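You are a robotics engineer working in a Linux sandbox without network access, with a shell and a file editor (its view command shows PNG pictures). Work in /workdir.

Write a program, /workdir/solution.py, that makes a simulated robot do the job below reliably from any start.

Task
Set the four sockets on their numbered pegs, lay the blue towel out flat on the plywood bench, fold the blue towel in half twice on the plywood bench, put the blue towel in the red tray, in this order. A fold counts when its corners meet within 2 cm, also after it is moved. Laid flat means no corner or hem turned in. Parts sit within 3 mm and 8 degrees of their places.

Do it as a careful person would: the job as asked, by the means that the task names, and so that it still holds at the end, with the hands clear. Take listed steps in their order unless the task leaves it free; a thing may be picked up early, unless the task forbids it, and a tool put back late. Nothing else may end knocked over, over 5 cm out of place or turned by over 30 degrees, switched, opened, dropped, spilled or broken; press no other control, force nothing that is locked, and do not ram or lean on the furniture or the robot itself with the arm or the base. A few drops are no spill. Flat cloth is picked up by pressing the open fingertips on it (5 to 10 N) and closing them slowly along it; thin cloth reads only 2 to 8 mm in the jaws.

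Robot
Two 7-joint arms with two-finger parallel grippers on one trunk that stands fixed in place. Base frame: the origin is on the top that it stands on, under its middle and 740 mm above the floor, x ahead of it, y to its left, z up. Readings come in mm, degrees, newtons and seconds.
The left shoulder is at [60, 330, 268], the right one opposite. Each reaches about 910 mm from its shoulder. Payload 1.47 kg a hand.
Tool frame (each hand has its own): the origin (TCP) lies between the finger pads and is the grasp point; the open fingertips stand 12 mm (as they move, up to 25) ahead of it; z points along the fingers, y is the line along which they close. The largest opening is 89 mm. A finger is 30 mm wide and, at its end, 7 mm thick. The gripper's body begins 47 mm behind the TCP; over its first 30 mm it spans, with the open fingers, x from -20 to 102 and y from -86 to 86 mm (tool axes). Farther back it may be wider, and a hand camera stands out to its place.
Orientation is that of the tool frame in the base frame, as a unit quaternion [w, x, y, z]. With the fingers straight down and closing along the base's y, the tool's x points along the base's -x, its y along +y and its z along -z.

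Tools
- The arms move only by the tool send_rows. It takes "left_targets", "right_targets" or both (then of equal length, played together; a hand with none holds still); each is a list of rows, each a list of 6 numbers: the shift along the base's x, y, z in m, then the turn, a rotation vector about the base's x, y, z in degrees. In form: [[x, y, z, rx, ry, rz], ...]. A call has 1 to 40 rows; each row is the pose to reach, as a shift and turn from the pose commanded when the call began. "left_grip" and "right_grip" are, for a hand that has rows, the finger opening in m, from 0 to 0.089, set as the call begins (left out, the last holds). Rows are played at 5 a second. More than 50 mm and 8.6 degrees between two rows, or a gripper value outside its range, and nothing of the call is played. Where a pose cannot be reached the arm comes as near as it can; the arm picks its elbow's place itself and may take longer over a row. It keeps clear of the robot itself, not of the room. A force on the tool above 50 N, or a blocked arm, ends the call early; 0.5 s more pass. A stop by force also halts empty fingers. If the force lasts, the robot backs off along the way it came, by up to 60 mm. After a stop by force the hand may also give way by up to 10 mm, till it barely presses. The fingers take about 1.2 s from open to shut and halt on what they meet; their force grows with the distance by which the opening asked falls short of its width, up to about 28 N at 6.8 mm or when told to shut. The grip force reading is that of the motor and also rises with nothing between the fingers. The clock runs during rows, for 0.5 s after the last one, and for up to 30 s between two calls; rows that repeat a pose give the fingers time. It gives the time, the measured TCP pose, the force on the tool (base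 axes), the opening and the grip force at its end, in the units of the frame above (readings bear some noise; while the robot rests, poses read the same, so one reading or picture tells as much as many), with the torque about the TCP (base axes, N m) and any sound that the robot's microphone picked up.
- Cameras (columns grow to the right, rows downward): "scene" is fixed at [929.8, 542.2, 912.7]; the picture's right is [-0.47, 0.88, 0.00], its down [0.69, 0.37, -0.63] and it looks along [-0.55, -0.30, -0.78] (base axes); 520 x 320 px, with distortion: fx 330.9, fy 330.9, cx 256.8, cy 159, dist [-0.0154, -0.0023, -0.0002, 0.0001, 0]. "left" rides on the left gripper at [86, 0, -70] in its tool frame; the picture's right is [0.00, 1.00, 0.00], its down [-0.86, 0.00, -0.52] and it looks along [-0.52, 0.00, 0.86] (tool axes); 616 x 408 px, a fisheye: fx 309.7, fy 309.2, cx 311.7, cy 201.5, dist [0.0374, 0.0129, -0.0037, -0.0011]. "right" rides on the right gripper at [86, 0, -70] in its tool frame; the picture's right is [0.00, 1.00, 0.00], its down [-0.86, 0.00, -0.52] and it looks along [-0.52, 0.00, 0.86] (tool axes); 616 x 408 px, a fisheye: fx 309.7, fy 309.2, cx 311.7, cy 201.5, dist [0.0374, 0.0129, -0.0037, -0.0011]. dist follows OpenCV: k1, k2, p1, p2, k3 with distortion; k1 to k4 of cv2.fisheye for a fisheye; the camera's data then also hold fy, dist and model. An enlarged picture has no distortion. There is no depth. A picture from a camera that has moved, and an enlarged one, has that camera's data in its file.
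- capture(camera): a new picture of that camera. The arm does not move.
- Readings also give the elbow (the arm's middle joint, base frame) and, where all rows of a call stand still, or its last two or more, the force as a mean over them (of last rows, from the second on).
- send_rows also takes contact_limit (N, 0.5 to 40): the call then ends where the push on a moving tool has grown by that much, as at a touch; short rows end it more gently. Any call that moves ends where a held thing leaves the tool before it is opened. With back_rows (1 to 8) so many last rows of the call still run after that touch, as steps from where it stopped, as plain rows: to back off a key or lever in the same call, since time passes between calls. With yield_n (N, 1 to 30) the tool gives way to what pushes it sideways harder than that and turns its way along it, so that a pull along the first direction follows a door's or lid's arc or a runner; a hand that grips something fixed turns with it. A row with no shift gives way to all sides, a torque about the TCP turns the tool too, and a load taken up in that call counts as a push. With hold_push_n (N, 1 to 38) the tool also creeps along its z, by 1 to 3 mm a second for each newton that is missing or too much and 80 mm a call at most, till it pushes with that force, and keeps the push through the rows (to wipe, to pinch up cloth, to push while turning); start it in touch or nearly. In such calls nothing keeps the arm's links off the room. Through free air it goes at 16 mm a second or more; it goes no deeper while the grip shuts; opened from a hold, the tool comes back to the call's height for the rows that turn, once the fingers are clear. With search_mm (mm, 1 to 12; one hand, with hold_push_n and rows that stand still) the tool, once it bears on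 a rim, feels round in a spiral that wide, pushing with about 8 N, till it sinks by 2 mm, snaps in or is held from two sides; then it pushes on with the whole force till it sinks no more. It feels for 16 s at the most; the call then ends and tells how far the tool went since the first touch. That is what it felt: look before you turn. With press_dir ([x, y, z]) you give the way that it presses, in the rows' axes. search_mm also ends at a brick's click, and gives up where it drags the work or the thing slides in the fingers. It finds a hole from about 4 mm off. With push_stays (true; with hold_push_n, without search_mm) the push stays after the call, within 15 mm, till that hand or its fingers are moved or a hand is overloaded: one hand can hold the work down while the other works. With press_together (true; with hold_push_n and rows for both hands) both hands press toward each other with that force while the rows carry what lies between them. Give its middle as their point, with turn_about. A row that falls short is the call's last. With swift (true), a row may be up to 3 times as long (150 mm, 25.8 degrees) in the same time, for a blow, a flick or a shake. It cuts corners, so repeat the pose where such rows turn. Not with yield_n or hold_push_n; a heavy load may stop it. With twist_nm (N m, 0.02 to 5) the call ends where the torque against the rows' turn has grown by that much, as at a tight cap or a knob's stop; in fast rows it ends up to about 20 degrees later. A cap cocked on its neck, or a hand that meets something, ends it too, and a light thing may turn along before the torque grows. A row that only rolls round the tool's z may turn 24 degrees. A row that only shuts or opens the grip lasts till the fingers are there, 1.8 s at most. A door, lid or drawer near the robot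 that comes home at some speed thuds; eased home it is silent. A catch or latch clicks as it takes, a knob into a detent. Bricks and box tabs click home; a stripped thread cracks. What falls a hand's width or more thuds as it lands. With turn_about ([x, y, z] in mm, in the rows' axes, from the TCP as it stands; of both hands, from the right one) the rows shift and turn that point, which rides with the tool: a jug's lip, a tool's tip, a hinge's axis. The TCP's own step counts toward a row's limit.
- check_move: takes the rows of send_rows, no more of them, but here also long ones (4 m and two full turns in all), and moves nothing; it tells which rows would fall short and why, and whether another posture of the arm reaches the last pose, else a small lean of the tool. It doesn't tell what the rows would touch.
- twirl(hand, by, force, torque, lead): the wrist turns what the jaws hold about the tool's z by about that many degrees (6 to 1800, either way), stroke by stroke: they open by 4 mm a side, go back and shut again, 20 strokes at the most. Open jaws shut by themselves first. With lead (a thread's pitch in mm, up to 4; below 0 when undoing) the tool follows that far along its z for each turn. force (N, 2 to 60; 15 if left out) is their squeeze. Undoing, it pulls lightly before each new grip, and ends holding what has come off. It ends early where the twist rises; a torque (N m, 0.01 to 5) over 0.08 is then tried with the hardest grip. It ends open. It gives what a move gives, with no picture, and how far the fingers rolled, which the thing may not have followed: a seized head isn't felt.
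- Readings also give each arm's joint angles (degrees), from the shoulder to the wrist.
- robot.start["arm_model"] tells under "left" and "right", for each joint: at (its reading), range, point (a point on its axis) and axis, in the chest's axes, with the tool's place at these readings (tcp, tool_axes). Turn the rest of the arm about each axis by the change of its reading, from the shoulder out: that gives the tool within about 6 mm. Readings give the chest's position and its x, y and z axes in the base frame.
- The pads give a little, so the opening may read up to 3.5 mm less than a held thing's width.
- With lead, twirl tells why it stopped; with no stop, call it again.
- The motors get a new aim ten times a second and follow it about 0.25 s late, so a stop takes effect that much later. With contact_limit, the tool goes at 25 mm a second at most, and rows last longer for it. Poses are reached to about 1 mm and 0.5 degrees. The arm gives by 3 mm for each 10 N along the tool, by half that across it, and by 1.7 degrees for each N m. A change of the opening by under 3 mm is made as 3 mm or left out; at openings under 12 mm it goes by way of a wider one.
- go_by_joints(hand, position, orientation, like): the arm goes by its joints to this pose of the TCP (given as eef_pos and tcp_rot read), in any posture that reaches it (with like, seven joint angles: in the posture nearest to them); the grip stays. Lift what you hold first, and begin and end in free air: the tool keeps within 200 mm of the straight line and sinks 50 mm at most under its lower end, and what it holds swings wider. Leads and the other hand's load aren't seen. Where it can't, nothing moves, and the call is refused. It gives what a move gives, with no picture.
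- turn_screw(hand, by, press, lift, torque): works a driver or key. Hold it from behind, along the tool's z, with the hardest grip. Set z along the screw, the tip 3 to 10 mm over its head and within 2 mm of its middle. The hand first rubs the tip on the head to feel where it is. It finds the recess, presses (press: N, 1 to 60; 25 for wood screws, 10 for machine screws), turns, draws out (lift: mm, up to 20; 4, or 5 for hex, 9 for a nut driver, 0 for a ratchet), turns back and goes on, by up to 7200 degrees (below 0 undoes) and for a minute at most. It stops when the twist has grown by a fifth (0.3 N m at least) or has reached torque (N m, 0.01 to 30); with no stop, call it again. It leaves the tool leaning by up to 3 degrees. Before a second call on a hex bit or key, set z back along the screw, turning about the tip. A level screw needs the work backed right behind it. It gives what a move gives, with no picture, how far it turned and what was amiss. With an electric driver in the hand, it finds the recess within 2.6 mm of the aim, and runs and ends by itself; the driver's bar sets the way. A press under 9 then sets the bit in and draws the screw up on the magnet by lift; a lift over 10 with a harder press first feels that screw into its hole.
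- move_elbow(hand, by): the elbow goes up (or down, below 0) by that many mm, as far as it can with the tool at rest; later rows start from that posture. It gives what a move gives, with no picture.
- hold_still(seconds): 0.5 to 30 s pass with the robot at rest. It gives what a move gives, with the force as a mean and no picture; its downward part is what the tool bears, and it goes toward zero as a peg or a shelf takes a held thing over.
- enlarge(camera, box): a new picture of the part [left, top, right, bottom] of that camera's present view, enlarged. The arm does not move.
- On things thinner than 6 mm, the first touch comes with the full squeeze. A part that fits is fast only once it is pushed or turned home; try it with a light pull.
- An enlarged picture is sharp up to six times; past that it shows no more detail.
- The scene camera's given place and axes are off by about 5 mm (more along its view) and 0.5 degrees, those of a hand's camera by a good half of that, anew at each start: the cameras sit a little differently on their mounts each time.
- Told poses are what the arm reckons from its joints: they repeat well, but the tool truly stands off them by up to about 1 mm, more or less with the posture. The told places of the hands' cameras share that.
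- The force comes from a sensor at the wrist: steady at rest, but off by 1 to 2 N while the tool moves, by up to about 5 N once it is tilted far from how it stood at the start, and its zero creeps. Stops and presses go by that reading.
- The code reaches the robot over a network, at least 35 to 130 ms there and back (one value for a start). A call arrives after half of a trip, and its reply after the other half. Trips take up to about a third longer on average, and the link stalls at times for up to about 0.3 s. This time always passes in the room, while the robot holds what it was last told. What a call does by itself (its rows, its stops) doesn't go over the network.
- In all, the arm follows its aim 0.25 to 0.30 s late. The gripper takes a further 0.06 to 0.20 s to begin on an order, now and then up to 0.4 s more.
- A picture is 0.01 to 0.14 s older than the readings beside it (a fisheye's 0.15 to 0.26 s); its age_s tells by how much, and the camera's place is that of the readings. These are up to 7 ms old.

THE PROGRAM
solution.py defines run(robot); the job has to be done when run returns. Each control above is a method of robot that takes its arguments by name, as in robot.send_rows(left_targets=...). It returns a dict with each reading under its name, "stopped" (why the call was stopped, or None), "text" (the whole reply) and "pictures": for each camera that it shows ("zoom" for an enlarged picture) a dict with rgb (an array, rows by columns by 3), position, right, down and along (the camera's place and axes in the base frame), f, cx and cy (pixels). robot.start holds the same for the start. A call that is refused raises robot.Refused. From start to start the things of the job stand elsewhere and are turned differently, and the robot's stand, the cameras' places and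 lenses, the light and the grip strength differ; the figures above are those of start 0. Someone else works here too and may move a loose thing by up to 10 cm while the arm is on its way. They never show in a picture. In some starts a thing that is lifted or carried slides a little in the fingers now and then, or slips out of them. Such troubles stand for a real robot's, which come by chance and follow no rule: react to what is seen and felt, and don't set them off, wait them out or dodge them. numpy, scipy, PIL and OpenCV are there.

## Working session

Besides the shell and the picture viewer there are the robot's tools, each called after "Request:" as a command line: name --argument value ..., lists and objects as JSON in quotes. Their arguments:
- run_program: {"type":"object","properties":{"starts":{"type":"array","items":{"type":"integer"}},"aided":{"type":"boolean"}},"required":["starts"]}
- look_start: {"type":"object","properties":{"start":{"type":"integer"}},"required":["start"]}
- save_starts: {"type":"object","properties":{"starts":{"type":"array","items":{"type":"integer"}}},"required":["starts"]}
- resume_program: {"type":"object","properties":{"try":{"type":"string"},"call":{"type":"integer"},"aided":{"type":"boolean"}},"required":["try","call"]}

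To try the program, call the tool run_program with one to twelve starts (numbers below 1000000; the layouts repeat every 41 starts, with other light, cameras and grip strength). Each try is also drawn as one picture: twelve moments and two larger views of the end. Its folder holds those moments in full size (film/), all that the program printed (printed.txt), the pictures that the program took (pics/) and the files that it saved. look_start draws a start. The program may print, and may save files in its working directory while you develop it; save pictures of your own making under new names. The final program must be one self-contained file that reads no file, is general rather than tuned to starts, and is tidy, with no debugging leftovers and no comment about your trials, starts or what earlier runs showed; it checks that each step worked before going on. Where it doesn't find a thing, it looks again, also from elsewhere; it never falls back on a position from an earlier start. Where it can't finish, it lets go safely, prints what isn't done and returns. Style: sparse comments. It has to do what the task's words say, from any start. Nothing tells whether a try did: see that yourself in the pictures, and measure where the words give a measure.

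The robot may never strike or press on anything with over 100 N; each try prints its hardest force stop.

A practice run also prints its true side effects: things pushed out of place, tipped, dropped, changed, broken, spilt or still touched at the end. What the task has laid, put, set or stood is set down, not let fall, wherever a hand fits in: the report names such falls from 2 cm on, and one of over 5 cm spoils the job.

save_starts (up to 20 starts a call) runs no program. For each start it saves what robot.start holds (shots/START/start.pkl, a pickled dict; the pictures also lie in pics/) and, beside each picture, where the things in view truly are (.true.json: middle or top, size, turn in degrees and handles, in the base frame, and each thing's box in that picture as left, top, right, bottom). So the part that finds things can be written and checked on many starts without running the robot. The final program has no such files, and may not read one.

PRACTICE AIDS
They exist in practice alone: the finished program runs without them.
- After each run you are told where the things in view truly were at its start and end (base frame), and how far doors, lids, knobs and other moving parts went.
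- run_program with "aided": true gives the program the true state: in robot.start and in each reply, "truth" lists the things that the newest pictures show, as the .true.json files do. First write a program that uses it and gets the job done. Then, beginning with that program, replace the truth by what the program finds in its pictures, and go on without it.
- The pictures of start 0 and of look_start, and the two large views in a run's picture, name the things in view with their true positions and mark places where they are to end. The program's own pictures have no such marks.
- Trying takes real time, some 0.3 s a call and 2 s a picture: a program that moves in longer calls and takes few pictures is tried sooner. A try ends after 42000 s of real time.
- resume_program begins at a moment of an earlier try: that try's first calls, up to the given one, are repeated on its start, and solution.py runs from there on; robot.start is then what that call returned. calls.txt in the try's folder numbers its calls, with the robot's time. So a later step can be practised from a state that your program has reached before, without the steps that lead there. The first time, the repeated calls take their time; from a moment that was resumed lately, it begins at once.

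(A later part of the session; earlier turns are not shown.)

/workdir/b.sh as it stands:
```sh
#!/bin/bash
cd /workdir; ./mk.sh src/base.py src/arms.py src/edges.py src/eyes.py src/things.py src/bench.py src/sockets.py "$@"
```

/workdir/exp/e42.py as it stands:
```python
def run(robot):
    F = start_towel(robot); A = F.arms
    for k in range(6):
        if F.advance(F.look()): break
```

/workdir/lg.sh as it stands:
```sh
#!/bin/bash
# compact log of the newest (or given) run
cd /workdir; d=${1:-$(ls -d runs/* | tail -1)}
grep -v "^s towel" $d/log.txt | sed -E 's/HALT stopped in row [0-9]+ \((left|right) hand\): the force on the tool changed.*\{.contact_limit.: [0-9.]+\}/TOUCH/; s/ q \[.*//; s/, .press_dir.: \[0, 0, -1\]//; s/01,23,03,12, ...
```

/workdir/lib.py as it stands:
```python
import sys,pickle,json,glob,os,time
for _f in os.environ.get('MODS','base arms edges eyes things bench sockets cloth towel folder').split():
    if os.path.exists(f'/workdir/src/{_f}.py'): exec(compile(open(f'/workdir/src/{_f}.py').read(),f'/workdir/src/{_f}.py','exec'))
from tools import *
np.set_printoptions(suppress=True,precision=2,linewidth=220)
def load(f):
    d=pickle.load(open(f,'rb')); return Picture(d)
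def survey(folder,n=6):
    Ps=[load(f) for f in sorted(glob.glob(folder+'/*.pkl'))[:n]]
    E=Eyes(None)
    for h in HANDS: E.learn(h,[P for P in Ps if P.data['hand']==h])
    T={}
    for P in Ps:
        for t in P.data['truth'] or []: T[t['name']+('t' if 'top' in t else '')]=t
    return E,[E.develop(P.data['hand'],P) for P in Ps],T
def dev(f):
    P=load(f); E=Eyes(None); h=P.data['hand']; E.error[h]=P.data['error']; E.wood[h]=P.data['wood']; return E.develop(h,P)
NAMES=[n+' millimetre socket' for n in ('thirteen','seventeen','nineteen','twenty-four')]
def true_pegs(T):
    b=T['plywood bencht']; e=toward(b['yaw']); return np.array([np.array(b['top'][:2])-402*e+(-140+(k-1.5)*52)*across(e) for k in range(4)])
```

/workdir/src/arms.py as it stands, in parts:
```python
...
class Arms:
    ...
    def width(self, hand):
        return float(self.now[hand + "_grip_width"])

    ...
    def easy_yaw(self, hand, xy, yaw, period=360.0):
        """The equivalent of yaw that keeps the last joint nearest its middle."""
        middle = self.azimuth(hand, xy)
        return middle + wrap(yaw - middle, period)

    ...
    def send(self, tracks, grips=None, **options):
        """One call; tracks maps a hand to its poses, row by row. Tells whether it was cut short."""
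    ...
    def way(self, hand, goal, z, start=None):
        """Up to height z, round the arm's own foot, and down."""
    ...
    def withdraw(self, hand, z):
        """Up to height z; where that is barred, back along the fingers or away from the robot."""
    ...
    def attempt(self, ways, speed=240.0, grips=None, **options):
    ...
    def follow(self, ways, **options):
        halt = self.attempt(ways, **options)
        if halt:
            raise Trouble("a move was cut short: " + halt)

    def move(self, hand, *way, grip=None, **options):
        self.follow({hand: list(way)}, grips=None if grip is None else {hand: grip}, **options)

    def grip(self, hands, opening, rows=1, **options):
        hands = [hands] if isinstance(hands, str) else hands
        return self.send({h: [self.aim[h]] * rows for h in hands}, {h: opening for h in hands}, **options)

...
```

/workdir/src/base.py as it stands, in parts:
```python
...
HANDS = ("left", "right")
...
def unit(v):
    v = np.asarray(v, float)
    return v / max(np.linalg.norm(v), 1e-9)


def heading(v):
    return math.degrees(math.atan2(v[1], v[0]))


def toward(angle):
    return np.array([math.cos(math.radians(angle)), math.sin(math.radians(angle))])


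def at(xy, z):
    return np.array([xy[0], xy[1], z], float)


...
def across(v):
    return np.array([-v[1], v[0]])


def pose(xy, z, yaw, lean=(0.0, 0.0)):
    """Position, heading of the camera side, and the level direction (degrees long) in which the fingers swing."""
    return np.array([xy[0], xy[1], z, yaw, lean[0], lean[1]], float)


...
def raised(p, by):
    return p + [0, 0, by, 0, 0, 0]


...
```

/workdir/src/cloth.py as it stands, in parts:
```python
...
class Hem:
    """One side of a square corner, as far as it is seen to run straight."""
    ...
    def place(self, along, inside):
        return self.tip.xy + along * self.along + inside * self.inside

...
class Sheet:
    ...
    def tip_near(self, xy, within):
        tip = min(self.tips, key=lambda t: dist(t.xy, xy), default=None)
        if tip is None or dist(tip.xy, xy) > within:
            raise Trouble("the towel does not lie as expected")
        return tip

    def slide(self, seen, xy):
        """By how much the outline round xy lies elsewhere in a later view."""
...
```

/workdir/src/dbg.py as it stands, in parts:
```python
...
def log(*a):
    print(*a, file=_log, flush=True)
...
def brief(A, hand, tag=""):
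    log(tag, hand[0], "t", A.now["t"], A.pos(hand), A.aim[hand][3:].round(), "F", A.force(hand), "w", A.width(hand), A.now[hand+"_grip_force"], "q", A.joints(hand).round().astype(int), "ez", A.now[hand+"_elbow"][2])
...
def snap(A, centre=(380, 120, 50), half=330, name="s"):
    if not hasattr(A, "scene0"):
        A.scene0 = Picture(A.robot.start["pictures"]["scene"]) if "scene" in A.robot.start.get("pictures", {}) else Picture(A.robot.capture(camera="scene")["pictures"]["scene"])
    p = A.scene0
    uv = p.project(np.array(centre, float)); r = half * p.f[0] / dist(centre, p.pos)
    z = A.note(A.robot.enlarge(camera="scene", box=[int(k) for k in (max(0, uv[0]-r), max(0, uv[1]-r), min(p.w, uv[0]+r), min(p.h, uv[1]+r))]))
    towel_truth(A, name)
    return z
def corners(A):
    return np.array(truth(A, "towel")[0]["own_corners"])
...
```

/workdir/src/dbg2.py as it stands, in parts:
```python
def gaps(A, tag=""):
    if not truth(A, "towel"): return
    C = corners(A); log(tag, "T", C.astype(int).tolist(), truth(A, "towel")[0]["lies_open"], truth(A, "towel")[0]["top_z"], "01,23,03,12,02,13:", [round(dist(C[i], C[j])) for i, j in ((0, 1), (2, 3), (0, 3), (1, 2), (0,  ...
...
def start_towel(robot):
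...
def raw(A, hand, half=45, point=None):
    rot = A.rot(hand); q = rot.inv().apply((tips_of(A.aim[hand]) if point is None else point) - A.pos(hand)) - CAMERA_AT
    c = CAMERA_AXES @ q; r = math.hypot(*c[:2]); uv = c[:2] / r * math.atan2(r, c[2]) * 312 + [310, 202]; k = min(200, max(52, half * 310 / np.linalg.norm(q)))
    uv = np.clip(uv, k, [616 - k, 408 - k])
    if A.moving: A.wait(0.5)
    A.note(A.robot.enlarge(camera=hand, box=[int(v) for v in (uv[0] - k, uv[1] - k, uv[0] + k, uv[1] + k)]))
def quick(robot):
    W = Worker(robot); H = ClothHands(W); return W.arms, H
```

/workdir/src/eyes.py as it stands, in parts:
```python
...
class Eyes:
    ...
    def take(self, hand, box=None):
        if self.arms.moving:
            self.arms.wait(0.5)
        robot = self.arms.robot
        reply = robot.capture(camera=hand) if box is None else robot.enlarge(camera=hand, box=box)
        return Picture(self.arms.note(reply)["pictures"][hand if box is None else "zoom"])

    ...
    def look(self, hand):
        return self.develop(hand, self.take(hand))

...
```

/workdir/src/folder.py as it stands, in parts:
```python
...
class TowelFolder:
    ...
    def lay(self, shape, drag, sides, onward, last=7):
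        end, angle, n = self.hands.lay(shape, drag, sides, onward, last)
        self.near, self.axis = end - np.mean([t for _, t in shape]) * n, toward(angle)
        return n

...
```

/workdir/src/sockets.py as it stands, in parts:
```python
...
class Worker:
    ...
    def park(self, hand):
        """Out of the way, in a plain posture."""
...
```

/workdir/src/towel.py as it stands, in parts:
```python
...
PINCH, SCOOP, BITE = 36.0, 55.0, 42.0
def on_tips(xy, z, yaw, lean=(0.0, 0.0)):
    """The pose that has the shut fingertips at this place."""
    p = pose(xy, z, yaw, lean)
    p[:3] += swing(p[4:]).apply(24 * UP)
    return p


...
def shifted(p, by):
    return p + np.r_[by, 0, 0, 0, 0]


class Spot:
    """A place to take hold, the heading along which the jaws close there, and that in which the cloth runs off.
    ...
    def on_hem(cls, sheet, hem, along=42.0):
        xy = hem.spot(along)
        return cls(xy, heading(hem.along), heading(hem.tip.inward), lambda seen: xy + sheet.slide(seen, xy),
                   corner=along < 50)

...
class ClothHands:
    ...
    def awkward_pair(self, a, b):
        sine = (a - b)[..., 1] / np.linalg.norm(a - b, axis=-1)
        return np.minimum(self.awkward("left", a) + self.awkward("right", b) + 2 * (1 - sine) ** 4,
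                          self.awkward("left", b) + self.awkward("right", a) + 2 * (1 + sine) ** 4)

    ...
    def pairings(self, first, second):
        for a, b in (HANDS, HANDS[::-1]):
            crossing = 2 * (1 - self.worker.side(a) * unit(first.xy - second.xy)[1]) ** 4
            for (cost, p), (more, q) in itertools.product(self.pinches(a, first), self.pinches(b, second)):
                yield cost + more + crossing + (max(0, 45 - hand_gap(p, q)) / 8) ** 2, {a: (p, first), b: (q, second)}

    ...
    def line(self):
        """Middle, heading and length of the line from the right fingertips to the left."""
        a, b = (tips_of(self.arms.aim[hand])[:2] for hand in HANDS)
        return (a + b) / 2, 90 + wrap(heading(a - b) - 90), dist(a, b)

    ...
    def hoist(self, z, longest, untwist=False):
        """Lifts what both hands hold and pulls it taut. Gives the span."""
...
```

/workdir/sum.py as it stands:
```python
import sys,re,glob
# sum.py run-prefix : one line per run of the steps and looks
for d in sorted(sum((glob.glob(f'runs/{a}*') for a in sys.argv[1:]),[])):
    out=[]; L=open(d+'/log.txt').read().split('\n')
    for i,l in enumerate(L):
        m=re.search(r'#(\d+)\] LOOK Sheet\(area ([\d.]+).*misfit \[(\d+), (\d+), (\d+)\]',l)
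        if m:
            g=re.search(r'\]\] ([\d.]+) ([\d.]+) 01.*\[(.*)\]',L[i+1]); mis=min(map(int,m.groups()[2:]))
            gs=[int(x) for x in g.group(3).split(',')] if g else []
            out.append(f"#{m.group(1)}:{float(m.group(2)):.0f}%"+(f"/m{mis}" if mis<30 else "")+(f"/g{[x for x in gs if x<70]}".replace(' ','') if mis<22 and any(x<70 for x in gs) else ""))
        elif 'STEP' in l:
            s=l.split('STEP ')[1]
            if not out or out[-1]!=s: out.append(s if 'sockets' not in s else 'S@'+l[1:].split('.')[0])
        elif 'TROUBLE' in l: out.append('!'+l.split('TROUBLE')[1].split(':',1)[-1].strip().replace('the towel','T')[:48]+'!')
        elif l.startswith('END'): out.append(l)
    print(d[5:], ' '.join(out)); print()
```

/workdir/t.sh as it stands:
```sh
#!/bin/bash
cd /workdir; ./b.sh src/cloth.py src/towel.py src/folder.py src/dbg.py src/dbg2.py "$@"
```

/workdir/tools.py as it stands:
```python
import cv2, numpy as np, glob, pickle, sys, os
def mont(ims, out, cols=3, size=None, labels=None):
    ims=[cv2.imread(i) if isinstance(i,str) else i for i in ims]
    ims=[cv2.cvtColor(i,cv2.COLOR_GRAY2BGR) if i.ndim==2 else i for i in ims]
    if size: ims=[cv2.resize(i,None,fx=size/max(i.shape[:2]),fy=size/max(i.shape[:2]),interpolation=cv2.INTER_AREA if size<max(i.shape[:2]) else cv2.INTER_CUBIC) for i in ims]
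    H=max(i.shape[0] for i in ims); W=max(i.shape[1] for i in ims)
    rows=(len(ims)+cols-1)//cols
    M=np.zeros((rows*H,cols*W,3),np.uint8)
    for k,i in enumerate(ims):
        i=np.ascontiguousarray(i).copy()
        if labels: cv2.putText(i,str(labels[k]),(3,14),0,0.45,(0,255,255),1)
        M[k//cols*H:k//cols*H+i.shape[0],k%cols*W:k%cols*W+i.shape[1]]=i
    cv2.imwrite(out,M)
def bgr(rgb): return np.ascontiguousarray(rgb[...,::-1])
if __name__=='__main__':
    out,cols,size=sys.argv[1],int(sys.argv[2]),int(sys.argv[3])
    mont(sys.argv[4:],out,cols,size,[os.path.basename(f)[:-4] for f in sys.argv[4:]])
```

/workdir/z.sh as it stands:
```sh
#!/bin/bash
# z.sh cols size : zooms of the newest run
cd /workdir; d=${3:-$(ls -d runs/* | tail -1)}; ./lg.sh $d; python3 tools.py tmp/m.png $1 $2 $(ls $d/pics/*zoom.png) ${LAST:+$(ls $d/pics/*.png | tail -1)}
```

Request:
resume_program --try "066_start1" --call 270 --aided true

```text
start 1: the program crashed; ended at 394 s after 15 calls; force stops 0; side effects: none; picture: runs/067_start1/film.png
truly, at the start (base frame, mm): thirteen millimetre socket middle [214.0, 53.0, 19.0], turned 105.0 degrees; seventeen millimetre socket middle [307.0, 3.0, 19.0], turned -24.0 degrees; nineteen millimetre socket middle [269.0, -128.0, 19.0], turned 45.0 degrees; twenty-four millimetre socket middle [165.0, 97.0, 19.0], turned -89.0 degrees; blue towel middle [378.0, 228.0, 15.0], its own corners [[322.0, 214.0, 1.0], [474.0, 193.0, 1.0], [456.0, 256.0, 13.0], [237.0, 257.0, 1.0]], 25% lying open; plywood bench top [318.0, 247.0, 0.0], turned 45.0 degrees; red tray top [630.0, 457.0, 4.0], turned 27.0 degrees; red tray middle [630.0, 457.0, 15.0], turned 27.0 degrees
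truly, at the end (base frame, mm): thirteen millimetre socket middle [188.0, -191.0, 31.0], turned 135.0 degrees; seventeen millimetre socket middle [151.0, -154.0, 31.0], turned -45.0 degrees; nineteen millimetre socket middle [115.0, -117.0, 31.0], turned 45.0 degrees; twenty-four millimetre socket middle [78.0, -80.0, 31.0], turned -45.0 degrees; blue towel middle [379.0, 107.0, 2.0], its own corners [[123.0, 29.0, 1.0], [419.0, 373.0, 3.0], [576.0, 132.0, 2.0], [351.0, -148.0, 9.0]], 93% lying open; plywood bench top [318.0, 247.0, 0.0], turned 45.0 degrees; red tray top [630.0, 457.0, 4.0], turned 27.0 degrees
Traceback (most recent call last):
  File "solution.py", line 2341, in run
    if F.advance(F.look()): break
                 ~~~~~~^^
  File "solution.py", line 2333, in _look4
    if self.arms.now["t"] > TMAX: raise SystemError("late")
                            ^^^^
NameError: name 'TMAX' is not defined
```

```bash
cd /workdir; python3 sum.py 067; G="LOOK|^ T|STEP|TROUBLE|TRAY|imposs|'left': 0|'right': 0" W=230 TAIL=50 ./lg.sh; H=290 python3 looks.py 4 067_1
```

```text
067_start1 

TRAY Tray([627. 455.] 116 True) [([630.0, 457.0, 4.0], 27.0)]Traceback (most recent call last):
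  File "/workdir/looks.py", line 18, in <module>
    cols=int(sys.argv[1]); mont(ims,'tmp/m.png',cols,min(400,1600//cols),lab)
                           ~~~~^^^^^^^^^^^^^^^^^^^^^^^^^^^^^^^^^^^^^^^^^^^^^^
  File "/workdir/tools.py", line 6, in mont
    H=max(i.shape[0] for i in ims); W=max(i.shape[1] for i in ims)
ValueError: max() iterable argument is empty
```

View /workdir/tmp/m.png

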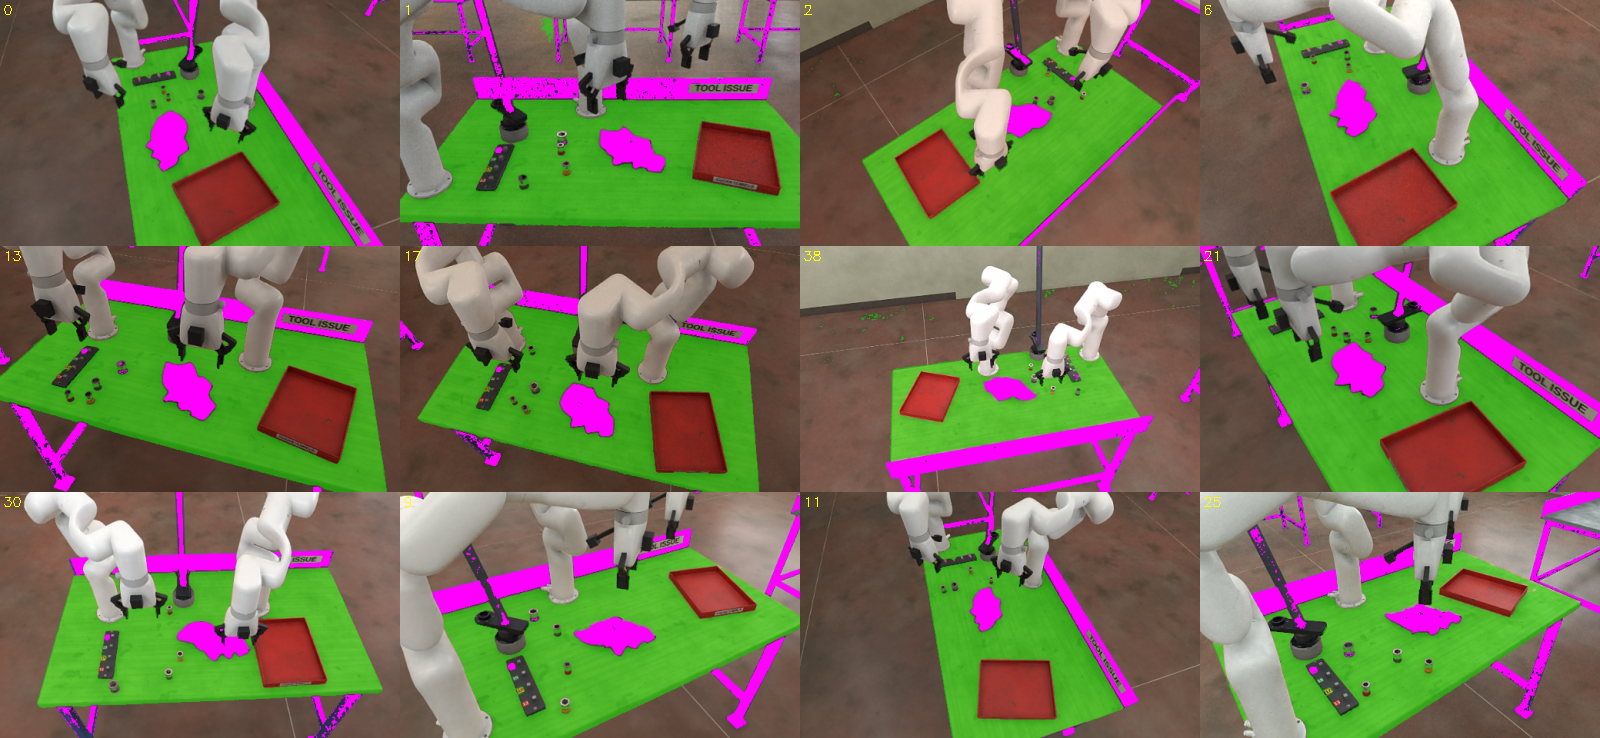

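```bash
cd /workdir; echo 'TMAX = 9999' >> exp/e30.py; ./t.sh exp/e30.py exp/e42.py
```

```text
(no output)
```

Request:
resume_program --try "066_start1" --call 270 --aided true

```text
start 1: the program ran to its end; ended at 538 s after 124 calls; force stops 0; side effects: none; picture: runs/068_start1/film.png
truly, at the start (base frame, mm): thirteen millimetre socket middle [214.0, 53.0, 19.0], turned 105.0 degrees; seventeen millimetre socket middle [307.0, 3.0, 19.0], turned -24.0 degrees; nineteen millimetre socket middle [269.0, -128.0, 19.0], turned 45.0 degrees; twenty-four millimetre socket middle [165.0, 97.0, 19.0], turned -89.0 degrees; blue towel middle [378.0, 228.0, 15.0], its own corners [[322.0, 214.0, 1.0], [474.0, 193.0, 1.0], [456.0, 256.0, 13.0], [237.0, 257.0, 1.0]], 25% lying open; plywood bench top [318.0, 247.0, 0.0], turned 45.0 degrees; red tray top [630.0, 457.0, 4.0], turned 27.0 degrees; red tray middle [630.0, 457.0, 15.0], turned 27.0 degrees
truly, at the end (base frame, mm): thirteen millimetre socket middle [188.0, -191.0, 31.0], turned 135.0 degrees; seventeen millimetre socket middle [151.0, -154.0, 31.0], turned -45.0 degrees; nineteen millimetre socket middle [115.0, -117.0, 31.0], turned 45.0 degrees; twenty-four millimetre socket middle [78.0, -80.0, 31.0], turned -45.0 degrees; blue towel middle [444.0, 74.0, 1.0], its own corners [[194.0, -23.0, 1.0], [467.0, 332.0, 2.0], [641.0, 112.0, 2.0], [422.0, -169.0, -32.0]], 91% lying open; plywood bench top [318.0, 247.0, 0.0], turned 45.0 degrees; red tray top [630.0, 457.0, 4.0], turned 27.0 degrees; red tray middle [630.0, 457.0, 15.0], turned 27.0 degrees
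```

```bash
cd /workdir; python3 sum.py 068; G="LOOK|^ T|STEP|TROUBLE|TRAY|imposs|'left': 0|'right': 0" W=230 TAIL=50 ./lg.sh; rm tmp/m.png; H=290 python3 looks.py 4 068_1
```

```text
068_start1 #9:93% pull_out #11:92% pull_out #13:92% pull_out #15:90% spread unpinch #18:92% pull_out #20:93% pull_out

TRAY Tray([627. 455.] 116 True) [([630.0, 457.0, 4.0], 27.0)]
[404.1 #9] LOOK Sheet(area 93.0 box 450x293 hid 0 ([ 352. -149.] a91 f8) ([608. 154.] a92 f4) ([419. 367.] a82 f7) ([130. 32.] a88 f3)) misfit [39, 89, 138]
 T [[123, 29, 1], [419, 373, 3], [576, 132, 2], [351, -148, 9]] 0.93 20.0 [454, 359, 289, 288, 465, 525]
[404.1 #9] STEP pull_out
 {'left': 0} l t 406.5 [580.8 152.5 149.5] [-86. 0. 0.] F [0.4 0.3 0. ] w 0.0 21.0
 TOUCH l t 412.1 [582.2 152.6 27.5] [-86. 0. -0.] F [0.3 0.1 1.1] w 0.0 21.3
[418.4 #11] LOOK Sheet(area 92.0 box 446x293 hid 0 ([ 394. -136.] a93 f7) ([641. 181.] a89 f6) ([447. 374.] a81 f11) ([169. 34.] a88 f4)) misfit [33, 81, 130]
 T [[161, 34, 1], [444, 382, 2], [611, 156, 1], [396, -133, 9]] 0.92 18.0 [449, 360, 288, 281, 466, 517]
[418.4 #11] STEP pull_out
 {'left': 0} l t 421.1 [613.5 178.2 148.7] [-82. 0. 0.] F [ 0.5 -0.1 -0.2] w 0.0 20.0
 TOUCH l t 426.7 [613.8 177.1 27.2] [-82. 0. 0.] F [0.8 0.3 1.3] w 0.0 20.0
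[433.3 #13] LOOK Sheet(area 92.3 box 447x292 hid 0 ([ 434. -123.] a93 f8) ([670. 202.] a90 f4) ([472. 390.] a83 f9) ([202. 40.] a89 f4)) misfit [35, 79, 129]
 T [[194, 40, 1], [468, 396, 2], [642, 174, 1], [433, -120, 9]] 0.92 18.0 [449, 361, 288, 282, 468, 517]
[433.3 #13] STEP pull_out
 {'left': 0} l t 436.1 [643.5 198.7 149.6] [-82. 0. 0.] F [ 0.3 0.1 -0.2] w 0.0 21.9
 TOUCH l t 441.5 [642.4 198.4 27.4] [-82. -0. -0.] F [0.8 0.6 1.1] w 0.0 22.5
[448.1 #15] LOOK Sheet(area 89.8 box 439x294 hid 0 ([ 465. -111.] a99 f7) ([701. 220.] a88 f5) ([502. 393.] a80 f9) ([236. 47.] a87 f3)) misfit [49, 81, 129]
 T [[229, 45, 1], [501, 400, 2], [675, 191, 1], [475, -108, 4]] 0.9 23.0 [447, 360, 290, 272, 469, 509]
[448.1 #15] STEP spread
 TOUCH r t 460.0 [480.9 -71. 26.4] [-36. -0. 0.] F [0.6 0.3 1. ] w 35.9 0.1
 {'right': 0} {'hold_push_n': 7} r t 465.8 [481.2 -70.8 26.3] [-36. 0. 0.] F [ 0.1 -0.3 7.2] w 2.9 4.8
 TOUCH l t 471.3 [663.9 182.1 27.4] [-35. 0. 0.] F [0.8 0.1 1. ] w 35.9 0.4
 {'left': 0} {'hold_push_n': 7} l t 473.3 [664.6 182.4 27. ] [-35. 0. 0.] F [-0.9 0.9 8. ] w 0.0 22.6
 TOUCH l t 476.8 [663.1 181.2 26.6] [-35. -0. -0.] F [ 0.7 -0.2 1. ] w 43.5 0.1
 {'left': 0} {'hold_push_n': 10} l t 479.6 [663.8 176.8 27.8] [-35. 0. -1.] F [-4. -3.8 10.8] w 2.5 27.9
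 TOUCH l t 483.7 [658.5 178.3 327.6] [-35. 6. -1.] F [-1.1 -2.2 -0.6] w 2.5 27.6
 TOUCH r t 483.7 [482.6 -69.5 334.7] [-36. 0. 0.] F [2. 2.1 0.2] w 3.2 5.1
 TOUCH l t 484.7 [657.7 178.2 326.9] [-35. 6. -1.] F [-1.2 -2.3 -0.4] w 2.5 27.8
 TOUCH r t 484.7 [481.4 -69.2 334.8] [-36. 0. 0.] F [ 2. 2.3 -0.4] w 3.2 5.2
[496.4 #17] STEP unpinch
 TOUCH l t 498.6 [546.9 63.1 29.2] [-39. 0. 1.] F [0.5 0.2 1. ] w 2.5 28.2
 TOUCH r t 499.7 [ 374.3 -144. 26.7] [-40. -0. -0.] F [ 0.2 -0.1 1.7] w 2.9 4.0
[512.2 #18] LOOK Sheet(area 91.5 box 449x289 hid 0 ([ 350. -204.] a90 f8) ([599. 102.] a96 f6) ([419. 306.] a84 f7) ([130. -31.] a90 f4)) misfit [43, 84, 134]
 T [[122, -30, 1], [418, 312, 3], [569, 79, 2], [345, -201, 9]] 0.91 18.0 [452, 359, 281, 278, 460, 518]
[512.2 #18] STEP pull_out
 {'left': 0} l t 514.8 [573. 100.5 150.1] [-86. 0. 0.] F [ 0.5 0.4 -0.2] w 0.0 15.1
 TOUCH l t 520.3 [572.4 100. 27.6] [-86. 0. 0.] F [0.7 0. 0.8] w 0.0 14.9
[526.8 #20] LOOK Sheet(area 92.6 box 444x296 hid 0 ([ 387. -194.] a96 f9) ([638. 122.] a95 f4) ([443. 317.] a84 f7) ([167. -23.] a91 f4)) misfit [33, 82, 131]
 T [[160, -24, 1], [442, 323, 2], [610, 96, 2], [396, -192, 4]] 0.92 17.0 [447, 359, 290, 282, 466, 517]
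[526.8 #20] STEP pull_out
 {'left': 0} l t 529.5 [611.6 119.9 149.1] [-85. 0. 0.] F [0.3 0.1 0.1] w 0.0 23.0
 TOUCH l t 535.0 [611.6 119.6 27.3] [-85. -0. -0.] F [ 0.8 -0.3 1.4] w 0.0 22.7
```

View /workdir/tmp/m.png

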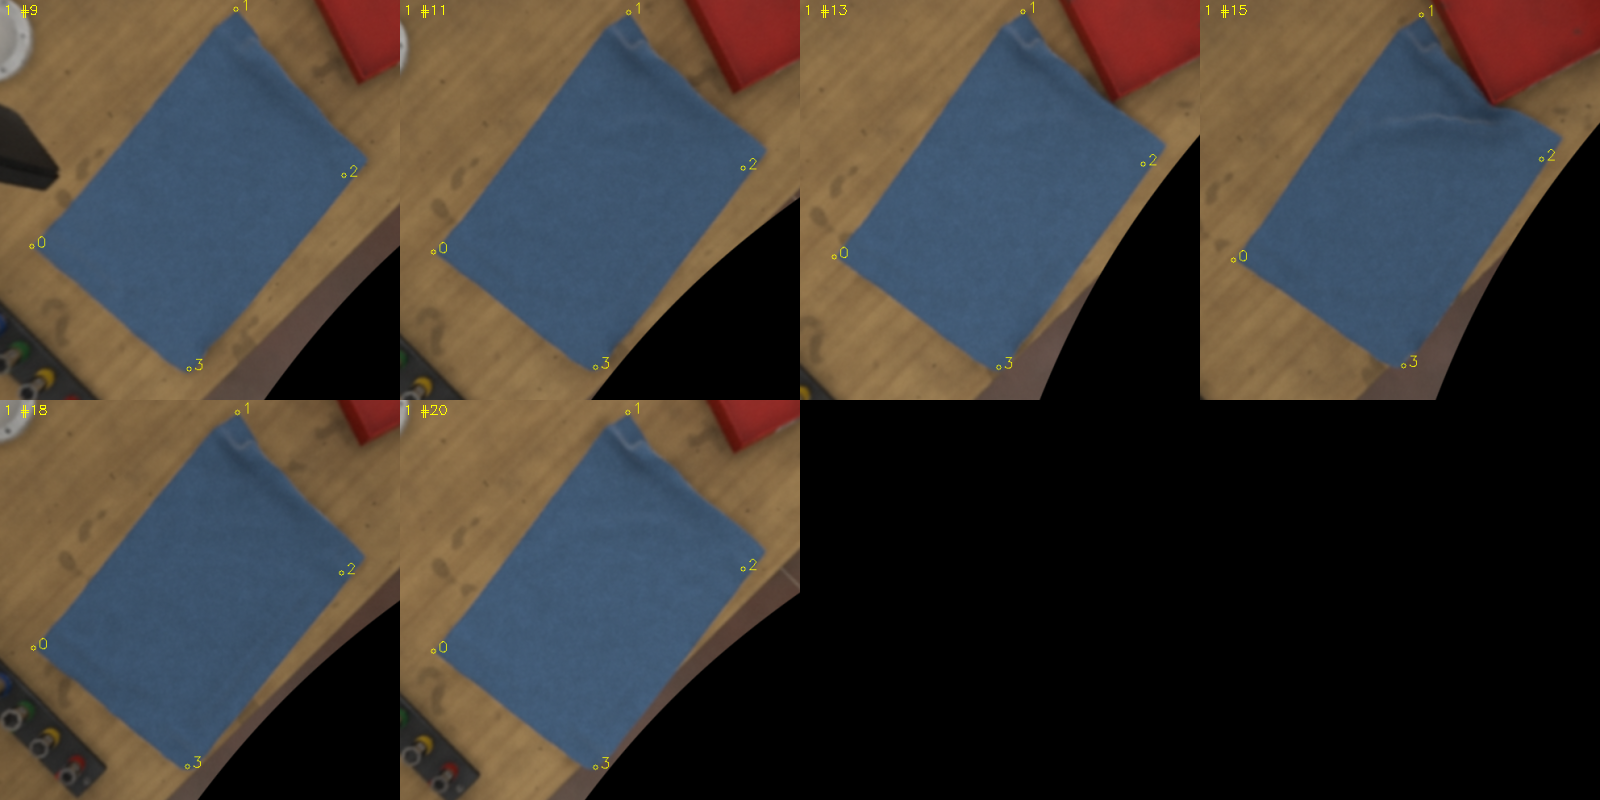

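```bash
cd /workdir; cat > exp/e43.py <<'EOF'
def rub(A, h, xy, way, z=-1, closing=None):
    p = on_tips(xy, 0, A.easy_yaw(h, xy, (heading(way) if closing is None else closing) + 90, 180))
    A.move(h, *A.way(h, raised(p, 16), 90), grip=0); A.attempt({h: [raised(p, -5)]}, contact_limit=4)
    p = raised(A.aim[h], z); A.attempt({h: [p, shifted(p, way)]}, speed=60); brief(A, h, "rubbed"); A.move(h, raised(A.aim[h], 60))
def view(A, h, xy, z=200):
    yaw = A.easy_yaw(h, xy, -40); A.move(h, *A.way(h, pose(xy - 20 * toward(yaw), z, yaw), 90), grip=89); raw(A, h, 190, at(xy, 0)); gaps(A, "SEE")
def run(robot):
    A, H = quick(robot); h = "left"
    for k in HANDS: A.withdraw(k, 120)
    H.worker.park("right")
    tip = np.array([608., 154]); along = unit(np.array([352., -149]) - tip); inside = -across(along)
    view(A, h, tip + 60 * along + 90 * inside)
    rub(A, h, tip + 110 * along + 35 * inside, 100 * along)
    view(A, h, tip + 60 * along + 90 * inside)
    c = corners(A)[2, :2]
    rub(A, h, c + 20 * along + 20 * inside, tip - 40 * along - c)
    view(A, h, tip + 60 * along + 90 * inside)
EOF
./t.sh exp/e43.py
```

```text
(no output)
```

Request:
resume_program --try "066_start1" --call 270 --aided true

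```text
start 1: the program ran to its end; ended at 411 s after 20 calls; force stops 0; side effects: none; picture: runs/069_start1/film.png
truly, at the start (base frame, mm): thirteen millimetre socket middle [214.0, 53.0, 19.0], turned 105.0 degrees; seventeen millimetre socket middle [307.0, 3.0, 19.0], turned -24.0 degrees; nineteen millimetre socket middle [269.0, -128.0, 19.0], turned 45.0 degrees; twenty-four millimetre socket middle [165.0, 97.0, 19.0], turned -89.0 degrees; blue towel middle [378.0, 228.0, 15.0], its own corners [[322.0, 214.0, 1.0], [474.0, 193.0, 1.0], [456.0, 256.0, 13.0], [237.0, 257.0, 1.0]], 25% lying open; plywood bench top [318.0, 247.0, 0.0], turned 45.0 degrees; red tray top [630.0, 457.0, 4.0], turned 27.0 degrees; red tray middle [630.0, 457.0, 15.0], turned 27.0 degrees
truly, at the end (base frame, mm): thirteen millimetre socket middle [188.0, -191.0, 31.0], turned 135.0 degrees; seventeen millimetre socket middle [151.0, -154.0, 31.0], turned -45.0 degrees; nineteen millimetre socket middle [115.0, -117.0, 31.0], turned 45.0 degrees; twenty-four millimetre socket middle [78.0, -80.0, 31.0], turned -45.0 degrees; blue towel middle [441.0, 134.0, 3.0], its own corners [[201.0, 21.0, 1.0], [444.0, 386.0, 2.0], [633.0, 177.0, 3.0], [457.0, -110.0, 9.0]], 87% lying open; plywood bench top [318.0, 247.0, 0.0], turned 45.0 degrees; red tray top [630.0, 457.0, 4.0], turned 27.0 degrees; red tray middle [630.0, 457.0, 15.0], turned 27.0 degrees
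```

```bash
cd /workdir; G="SEE|rubbed" ./z.sh 3 500
```

```text
SEE T [[123, 29, 1], [419, 373, 3], [576, 132, 2], [351, -148, 9]] 0.93 20.0 [454, 359, 289, 288, 465, 525]
rubbed l t 394.3 [445.8 17. 25.9] [-40. -0. -0.] F [0.8 0.9 3. ] w 0.0 22.7
SEE T [[123, 29, 1], [464, 309, 3], [521, 30, 1], [350, -148, 9]] 0.8 30.0 [441, 247, 288, 285, 398, 471]
rubbed l t 407.3 [605.6 179.6 26. ] [-36. 0. -0.] F [-0.7 -0.2 2.7] w 0.0 17.8
SEE T [[201, 21, 1], [444, 386, 2], [633, 177, 3], [457, -110, 9]] 0.87 19.0 [438, 337, 288, 282, 459, 496]
```

View /workdir/tmp/m.png

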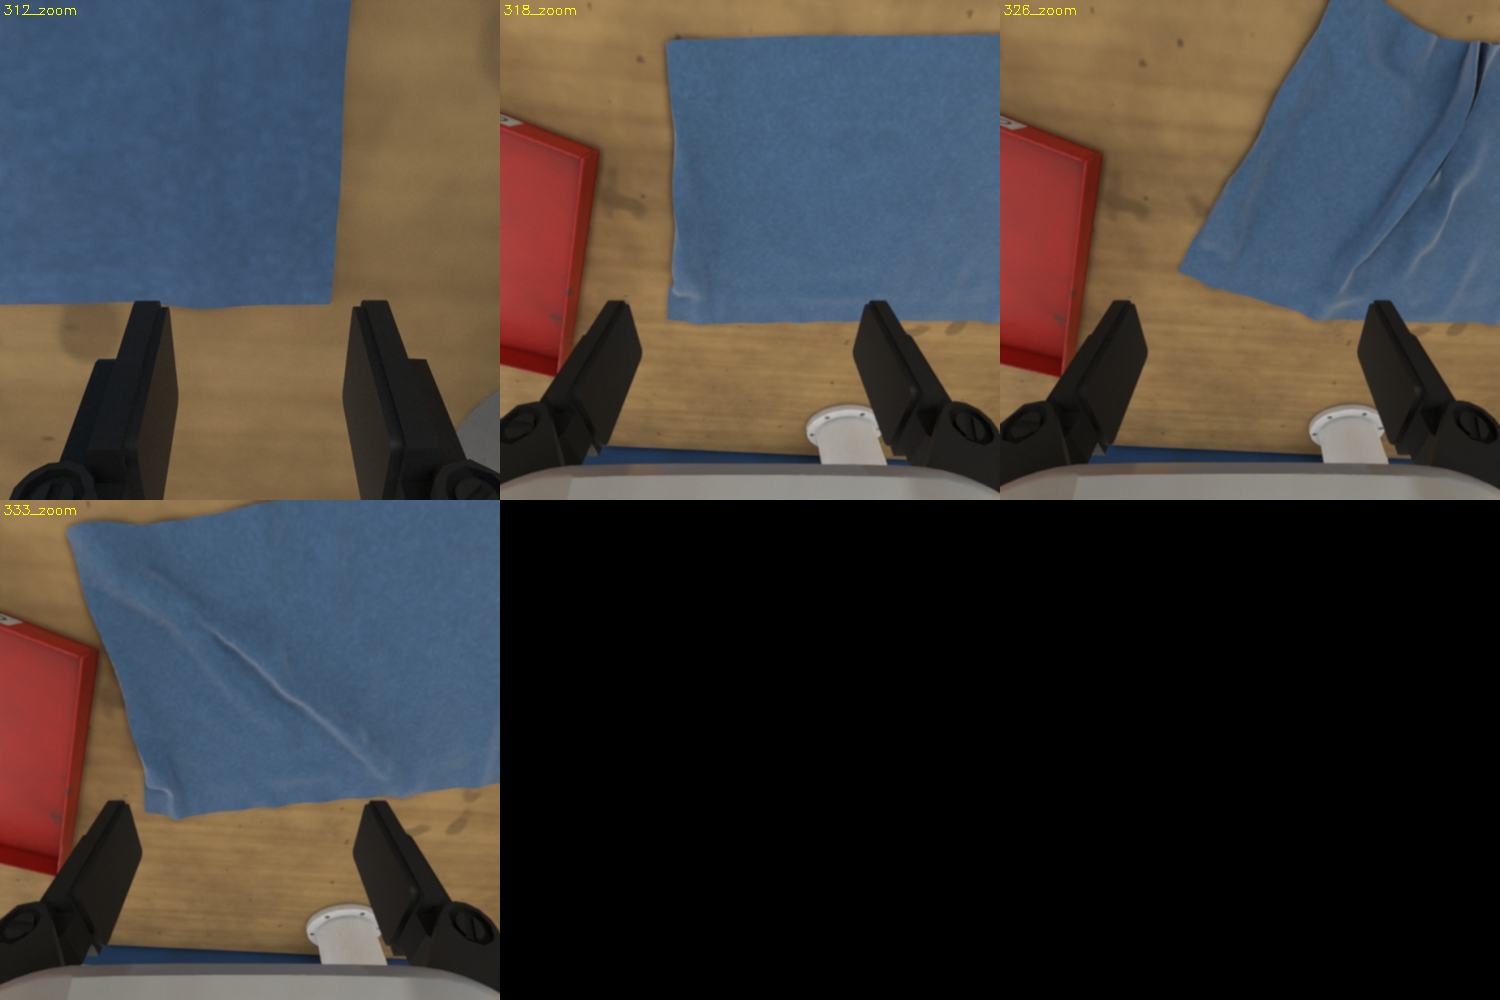

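```bash
cd /workdir; cat > exp/e44.py <<'EOF'
def both(A, f): return {h: f(h, A.aim[h]) for h in HANDS}
def see(A, tag, half=70):
    if SEE:
        for h in HANDS: raw(A, h, half)
    gaps(A, "RES " + tag)
def spread2(F, s, pair, kind):
    A, H = F.arms, F.hands; C = corners(A)[:, :2]
    tips = [s.tip_near(C[k], 60) for k in pair]; spots = []
    for t, u in (tips, tips[::-1]):
        lg, sh = sorted((Hem(t, 0), Hem(t, 1)), key=lambda h: -h.along @ unit(u.xy - t.xy))
        if kind == "S1": sp = Spot.on_hem(s, sh)
        else:
            xy = t.xy + 19 * lg.along + (BITE - SCOOP / 2) * lg.inside
            sp = Spot(xy, heading(lg.inside), heading(lg.inside), lambda seen, xy=xy: xy + s.slide(seen, xy), SCOOP)
        spots.append(sp)
    H.take(H.pairings(*spots)); log("RES widths", [A.width(h) for h in HANDS])
    side = -np.sign(across(toward(H.line()[1])) @ lg.inside)
    H.hoist(310, 440); log("RES span", H.line()[2]); gaps(A, "RES hang")
    if SEE: snap(A, at(H.line()[0], 170), 300)
    def onward(place):
        return H.awkward_pair(place(0, 5), place(0, 265)) + H.awkward_pair(place(180, 265), place(-180, 265)) / 4
    if kind == "S1":
        n = F.lay([(225, -50), (225, 255), (-225, 255), (-225, -50)], 70, [side], onward, 48); see(A, "low")
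        A.follow(both(A, lambda h, p: [raised(shifted(p, -a * n), -z) for a, z in ((18, 22), (40, 43))]), speed=60); see(A, "landed")
        for h in HANDS: A.attempt({h: [raised(A.aim[h], -12)]}, contact_limit=4)
        H.holding = {}
        A.send(both(A, lambda h, p: [raised(p, -2.4)] * 4), {h: 40 for h in HANDS})
        A.attempt(both(A, lambda h, p: [shifted(p, 62 * n)]), speed=60); see(A, "drawn")
    else:
        n = F.lay([(225, -40), (225, 255), (-225, 255), (-225, -40)], 70, [-side], onward, 8); see(A, "low")
        H.holding = {}; A.grip(HANDS, 28); see(A, "open")
        A.follow(both(A, lambda h, p: [raised(shifted(p, (BITE + 2) * n), -1)]), speed=50); see(A, "swept")
        for h in HANDS: A.attempt({h: [raised(A.aim[h], -14)]}, contact_limit=6)
    A.attempt(both(A, lambda h, p: [raised(p, 100)]))
def run(robot):
    F = start_towel(robot)
    for pair, kind in PLAN:
        spread2(F, F.look(), pair, kind)
    F.look()
EOF
echo 'SEE = True; PLAN = [((2, 3), "S1"), ((0, 1), "S4")]' > exp/p.py; ./t.sh exp/e30.py exp/e44.py exp/p.py
```

```text
(no output)
```

Request:
resume_program --try "065_start1" --call 253 --aided true

```text
start 1: the program ran to its end; ended at 539 s after 124 calls; force stops 0; side effects: none; picture: runs/070_start1/film.png
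truly, at the start (base frame, mm): thirteen millimetre socket middle [214.0, 53.0, 19.0], turned 105.0 degrees; seventeen millimetre socket middle [307.0, 3.0, 19.0], turned -24.0 degrees; nineteen millimetre socket middle [269.0, -128.0, 19.0], turned 45.0 degrees; twenty-four millimetre socket middle [165.0, 97.0, 19.0], turned -89.0 degrees; blue towel middle [378.0, 228.0, 15.0], its own corners [[322.0, 214.0, 1.0], [474.0, 193.0, 1.0], [456.0, 256.0, 13.0], [237.0, 257.0, 1.0]], 25% lying open; plywood bench top [318.0, 247.0, 0.0], turned 45.0 degrees; red tray top [630.0, 457.0, 4.0], turned 27.0 degrees; red tray middle [630.0, 457.0, 15.0], turned 27.0 degrees
truly, at the end (base frame, mm): thirteen millimetre socket middle [188.0, -191.0, 31.0], turned 135.0 degrees; seventeen millimetre socket middle [151.0, -154.0, 31.0], turned -45.0 degrees; nineteen millimetre socket middle [115.0, -117.0, 31.0], turned 45.0 degrees; twenty-four millimetre socket middle [78.0, -80.0, 31.0], turned -45.0 degrees; blue towel middle [372.0, 49.0, 2.0], its own corners [[300.0, -193.0, 5.0], [605.0, 123.0, 28.0], [424.0, 311.0, 9.0], [122.0, -12.0, 1.0]], 91% lying open; plywood bench top [318.0, 247.0, 0.0], turned 45.0 degrees; red tray top [630.0, 457.0, 4.0], turned 27.0 degrees
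```

```bash
cd /workdir; rm -f tmp/m.png; G="RES|LOOK|^ T|TROUBLE|imposs| lay " W=200 ./z.sh 5 320
```

```text
[399.9 #9] LOOK Sheet(area 95.6 box 451x295 hid 0 ([ 347. -157.] a91 f9) ([624. 181.] a96 f5) ([401. 353.] a92 f4) ([144. 42.] a94 f6)) misfit [29, 84, 132]
 T [[150, 45, 1], [397, 358, 2], [628, 183, 1], [345, -157, 9]] 0.96 17.0 [399, 442, 281, 290, 498, 518]
 TOUCH l t 413.5 [586.1 199.7 26.3] [53. -0. -0.] F [0.5 0.1 1. ] w 35.5 0.1
 TOUCH r t 424.9 [ 316.7 -124.4 26.3] [46. 0. 0.] F [0.2 0.2 1. ] w 35.9 0.0
RES widths [2.9, 2.5]
 TOUCH l t 431.6 [589.9 202.1 333.9] [53. 0. -0.] F [-0.3 -0.3 -0.3] w 2.9 3.4
 TOUCH r t 431.6 [ 315.7 -127.6 331.6] [46. -0. -0.] F [ 0.5 1.1 -0.2] w 2.1 28.0
 TOUCH l t 432.7 [591.4 203.1 333.7] [53. -0. 0.] F [-1. -1.6 -0.5] w 2.9 3.2
 TOUCH r t 432.7 [ 313.2 -128.3 333.4] [46. 0. -0.] F [2. 2.3 0.1] w 2.1 27.6
RES span 432.70680756622784
RES hang T [[323, -144, 77], [595, 203, 72], [597, 209, 279], [334, -134, 286]] 0.06 322.0 [441, 432, 210, 207, 490, 477]
[443.9 #11 cpu0.2] lay -> ([460. 20.], 50, [ 0.8 -0.6])
RES low T [[148, -19, 1], [427, 330, 3], [603, 191, 17], [342, -151, 23]] 0.78 61.0 [447, 430, 236, 225, 501, 489]
RES landed T [[148, -19, 1], [433, 328, 3], [594, 200, 2], [315, -127, 18]] 0.72 19.0 [449, 430, 200, 206, 497, 470]
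 TOUCH l t 449.1 [567.4 210.8 28.7] [53. 0. -0.] F [ 0.3 -0.3 1.4] w 2.9 3.1
 TOUCH r t 450.1 [ 291.5 -118.1 29. ] [46. -0. -0.] F [1.5 1. 3.7] w 2.5 27.5
RES drawn T [[204, -67, 1], [491, 281, 3], [655, 150, 2], [379, -182, 12]] 0.72 17.0 [451, 432, 210, 210, 500, 476]
[465.5 #12] LOOK Sheet(area 71.7 box 461x218 hid 0 ([ 377. -200.] a87 f13) ([649. 146.] a83 f10) ([493. 274.] a91 f3) ([210. -66.] a95 f5)) misfit [46, 85, 126]
 T [[204, -67, 1], [491, 280, 3], [652, 148, 2], [384, -186, 13]] 0.72 15.0 [450, 428, 216, 208, 497, 478]
 TOUCH r t 479.6 [232.1 -58.8 23.9] [50. 2. -2.] F [ 0.2 0. -0.3] w 55.3 0.1
 TOUCH l t 494.2 [490.6 252.8 23.7] [50. 2. -2.] F [0.2 0.1 0.8] w 54.3 0.4
RES widths [3.2, 2.9]
 TOUCH l t 508.4 [513.7 241.8 333.3] [50. 0. -0.] F [ 0. -0.2 -0.3] w 3.2 27.6
 TOUCH r t 508.4 [247.5 -78.8 334.2] [51. 0. 0.] F [ 0.5 0.9 -0.1] w 2.9 3.5
 TOUCH l t 509.4 [515.6 243.6 334. ] [50. 0. -0.] F [-0.3 -0.7 -0.3] w 3.2 28.2
 TOUCH r t 509.4 [245.9 -80.8 334.7] [51. 1. -0.] F [ 0.8 1.2 -0.3] w 2.9 4.0
 TOUCH l t 510.5 [516.6 243.9 333.7] [50. 0. -0.] F [-0.5 -1.1 -0.5] w 3.2 28.2
 TOUCH r t 510.5 [244.8 -82.7 333.8] [51. 0. 0.] F [1.1 1.6 0. ] w 2.9 3.5
RES span 424.75172213732594
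RES hang T [[236, -93, 318], [525, 255, 316], [519, 262, 57], [250, -83, 62]] 0.07 333.0 [452, 438, 257, 259, 524, 504]
[520.3 #14 cpu0.2] lay -> ([440. -20.], 50, [ 0.8 -0.6])
RES low T [[296, -192, 17], [583, 154, 15], [398, 316, 9], [116, -20, 1]] 0.88 31.0 [450, 439, 249, 246, 518, 499]
RES open T [[297, -191, 3], [573, 160, 19], [398, 316, 9], [116, -20, 1]] 0.9 19.0 [447, 439, 249, 235, 517, 492]
RES swept T [[307, -199, 5], [618, 105, 10], [422, 311, 8], [121, -13, 1]] 0.92 16.0 [435, 442, 263, 284, 523, 511]
 TOUCH l t 527.8 [609.4 113.7 27.2] [50. -0. 0.] F [ 0.4 -0.1 0.4] w 27.9 0.1
 TOUCH r t 528.9 [ 338.9 -209.7 26.9] [50. -0. 0.] F [0.3 0.6 2.3] w 27.9 0.7
[539.4 #15] LOOK Sheet(area 89.3 box 457x269 hid 0 ([ 310. -202.] a86 f4) ([617. 124.] a86 f4) ([429. 308.] a90 f3) ([126. -19.] a96 f7)) misfit [23, 84, 129]
 T [[300, -193, 5], [605, 123, 28], [424, 311, 9], [122, -12, 1]] 0.91 28.0 [440, 442, 254, 262, 519, 502]
```

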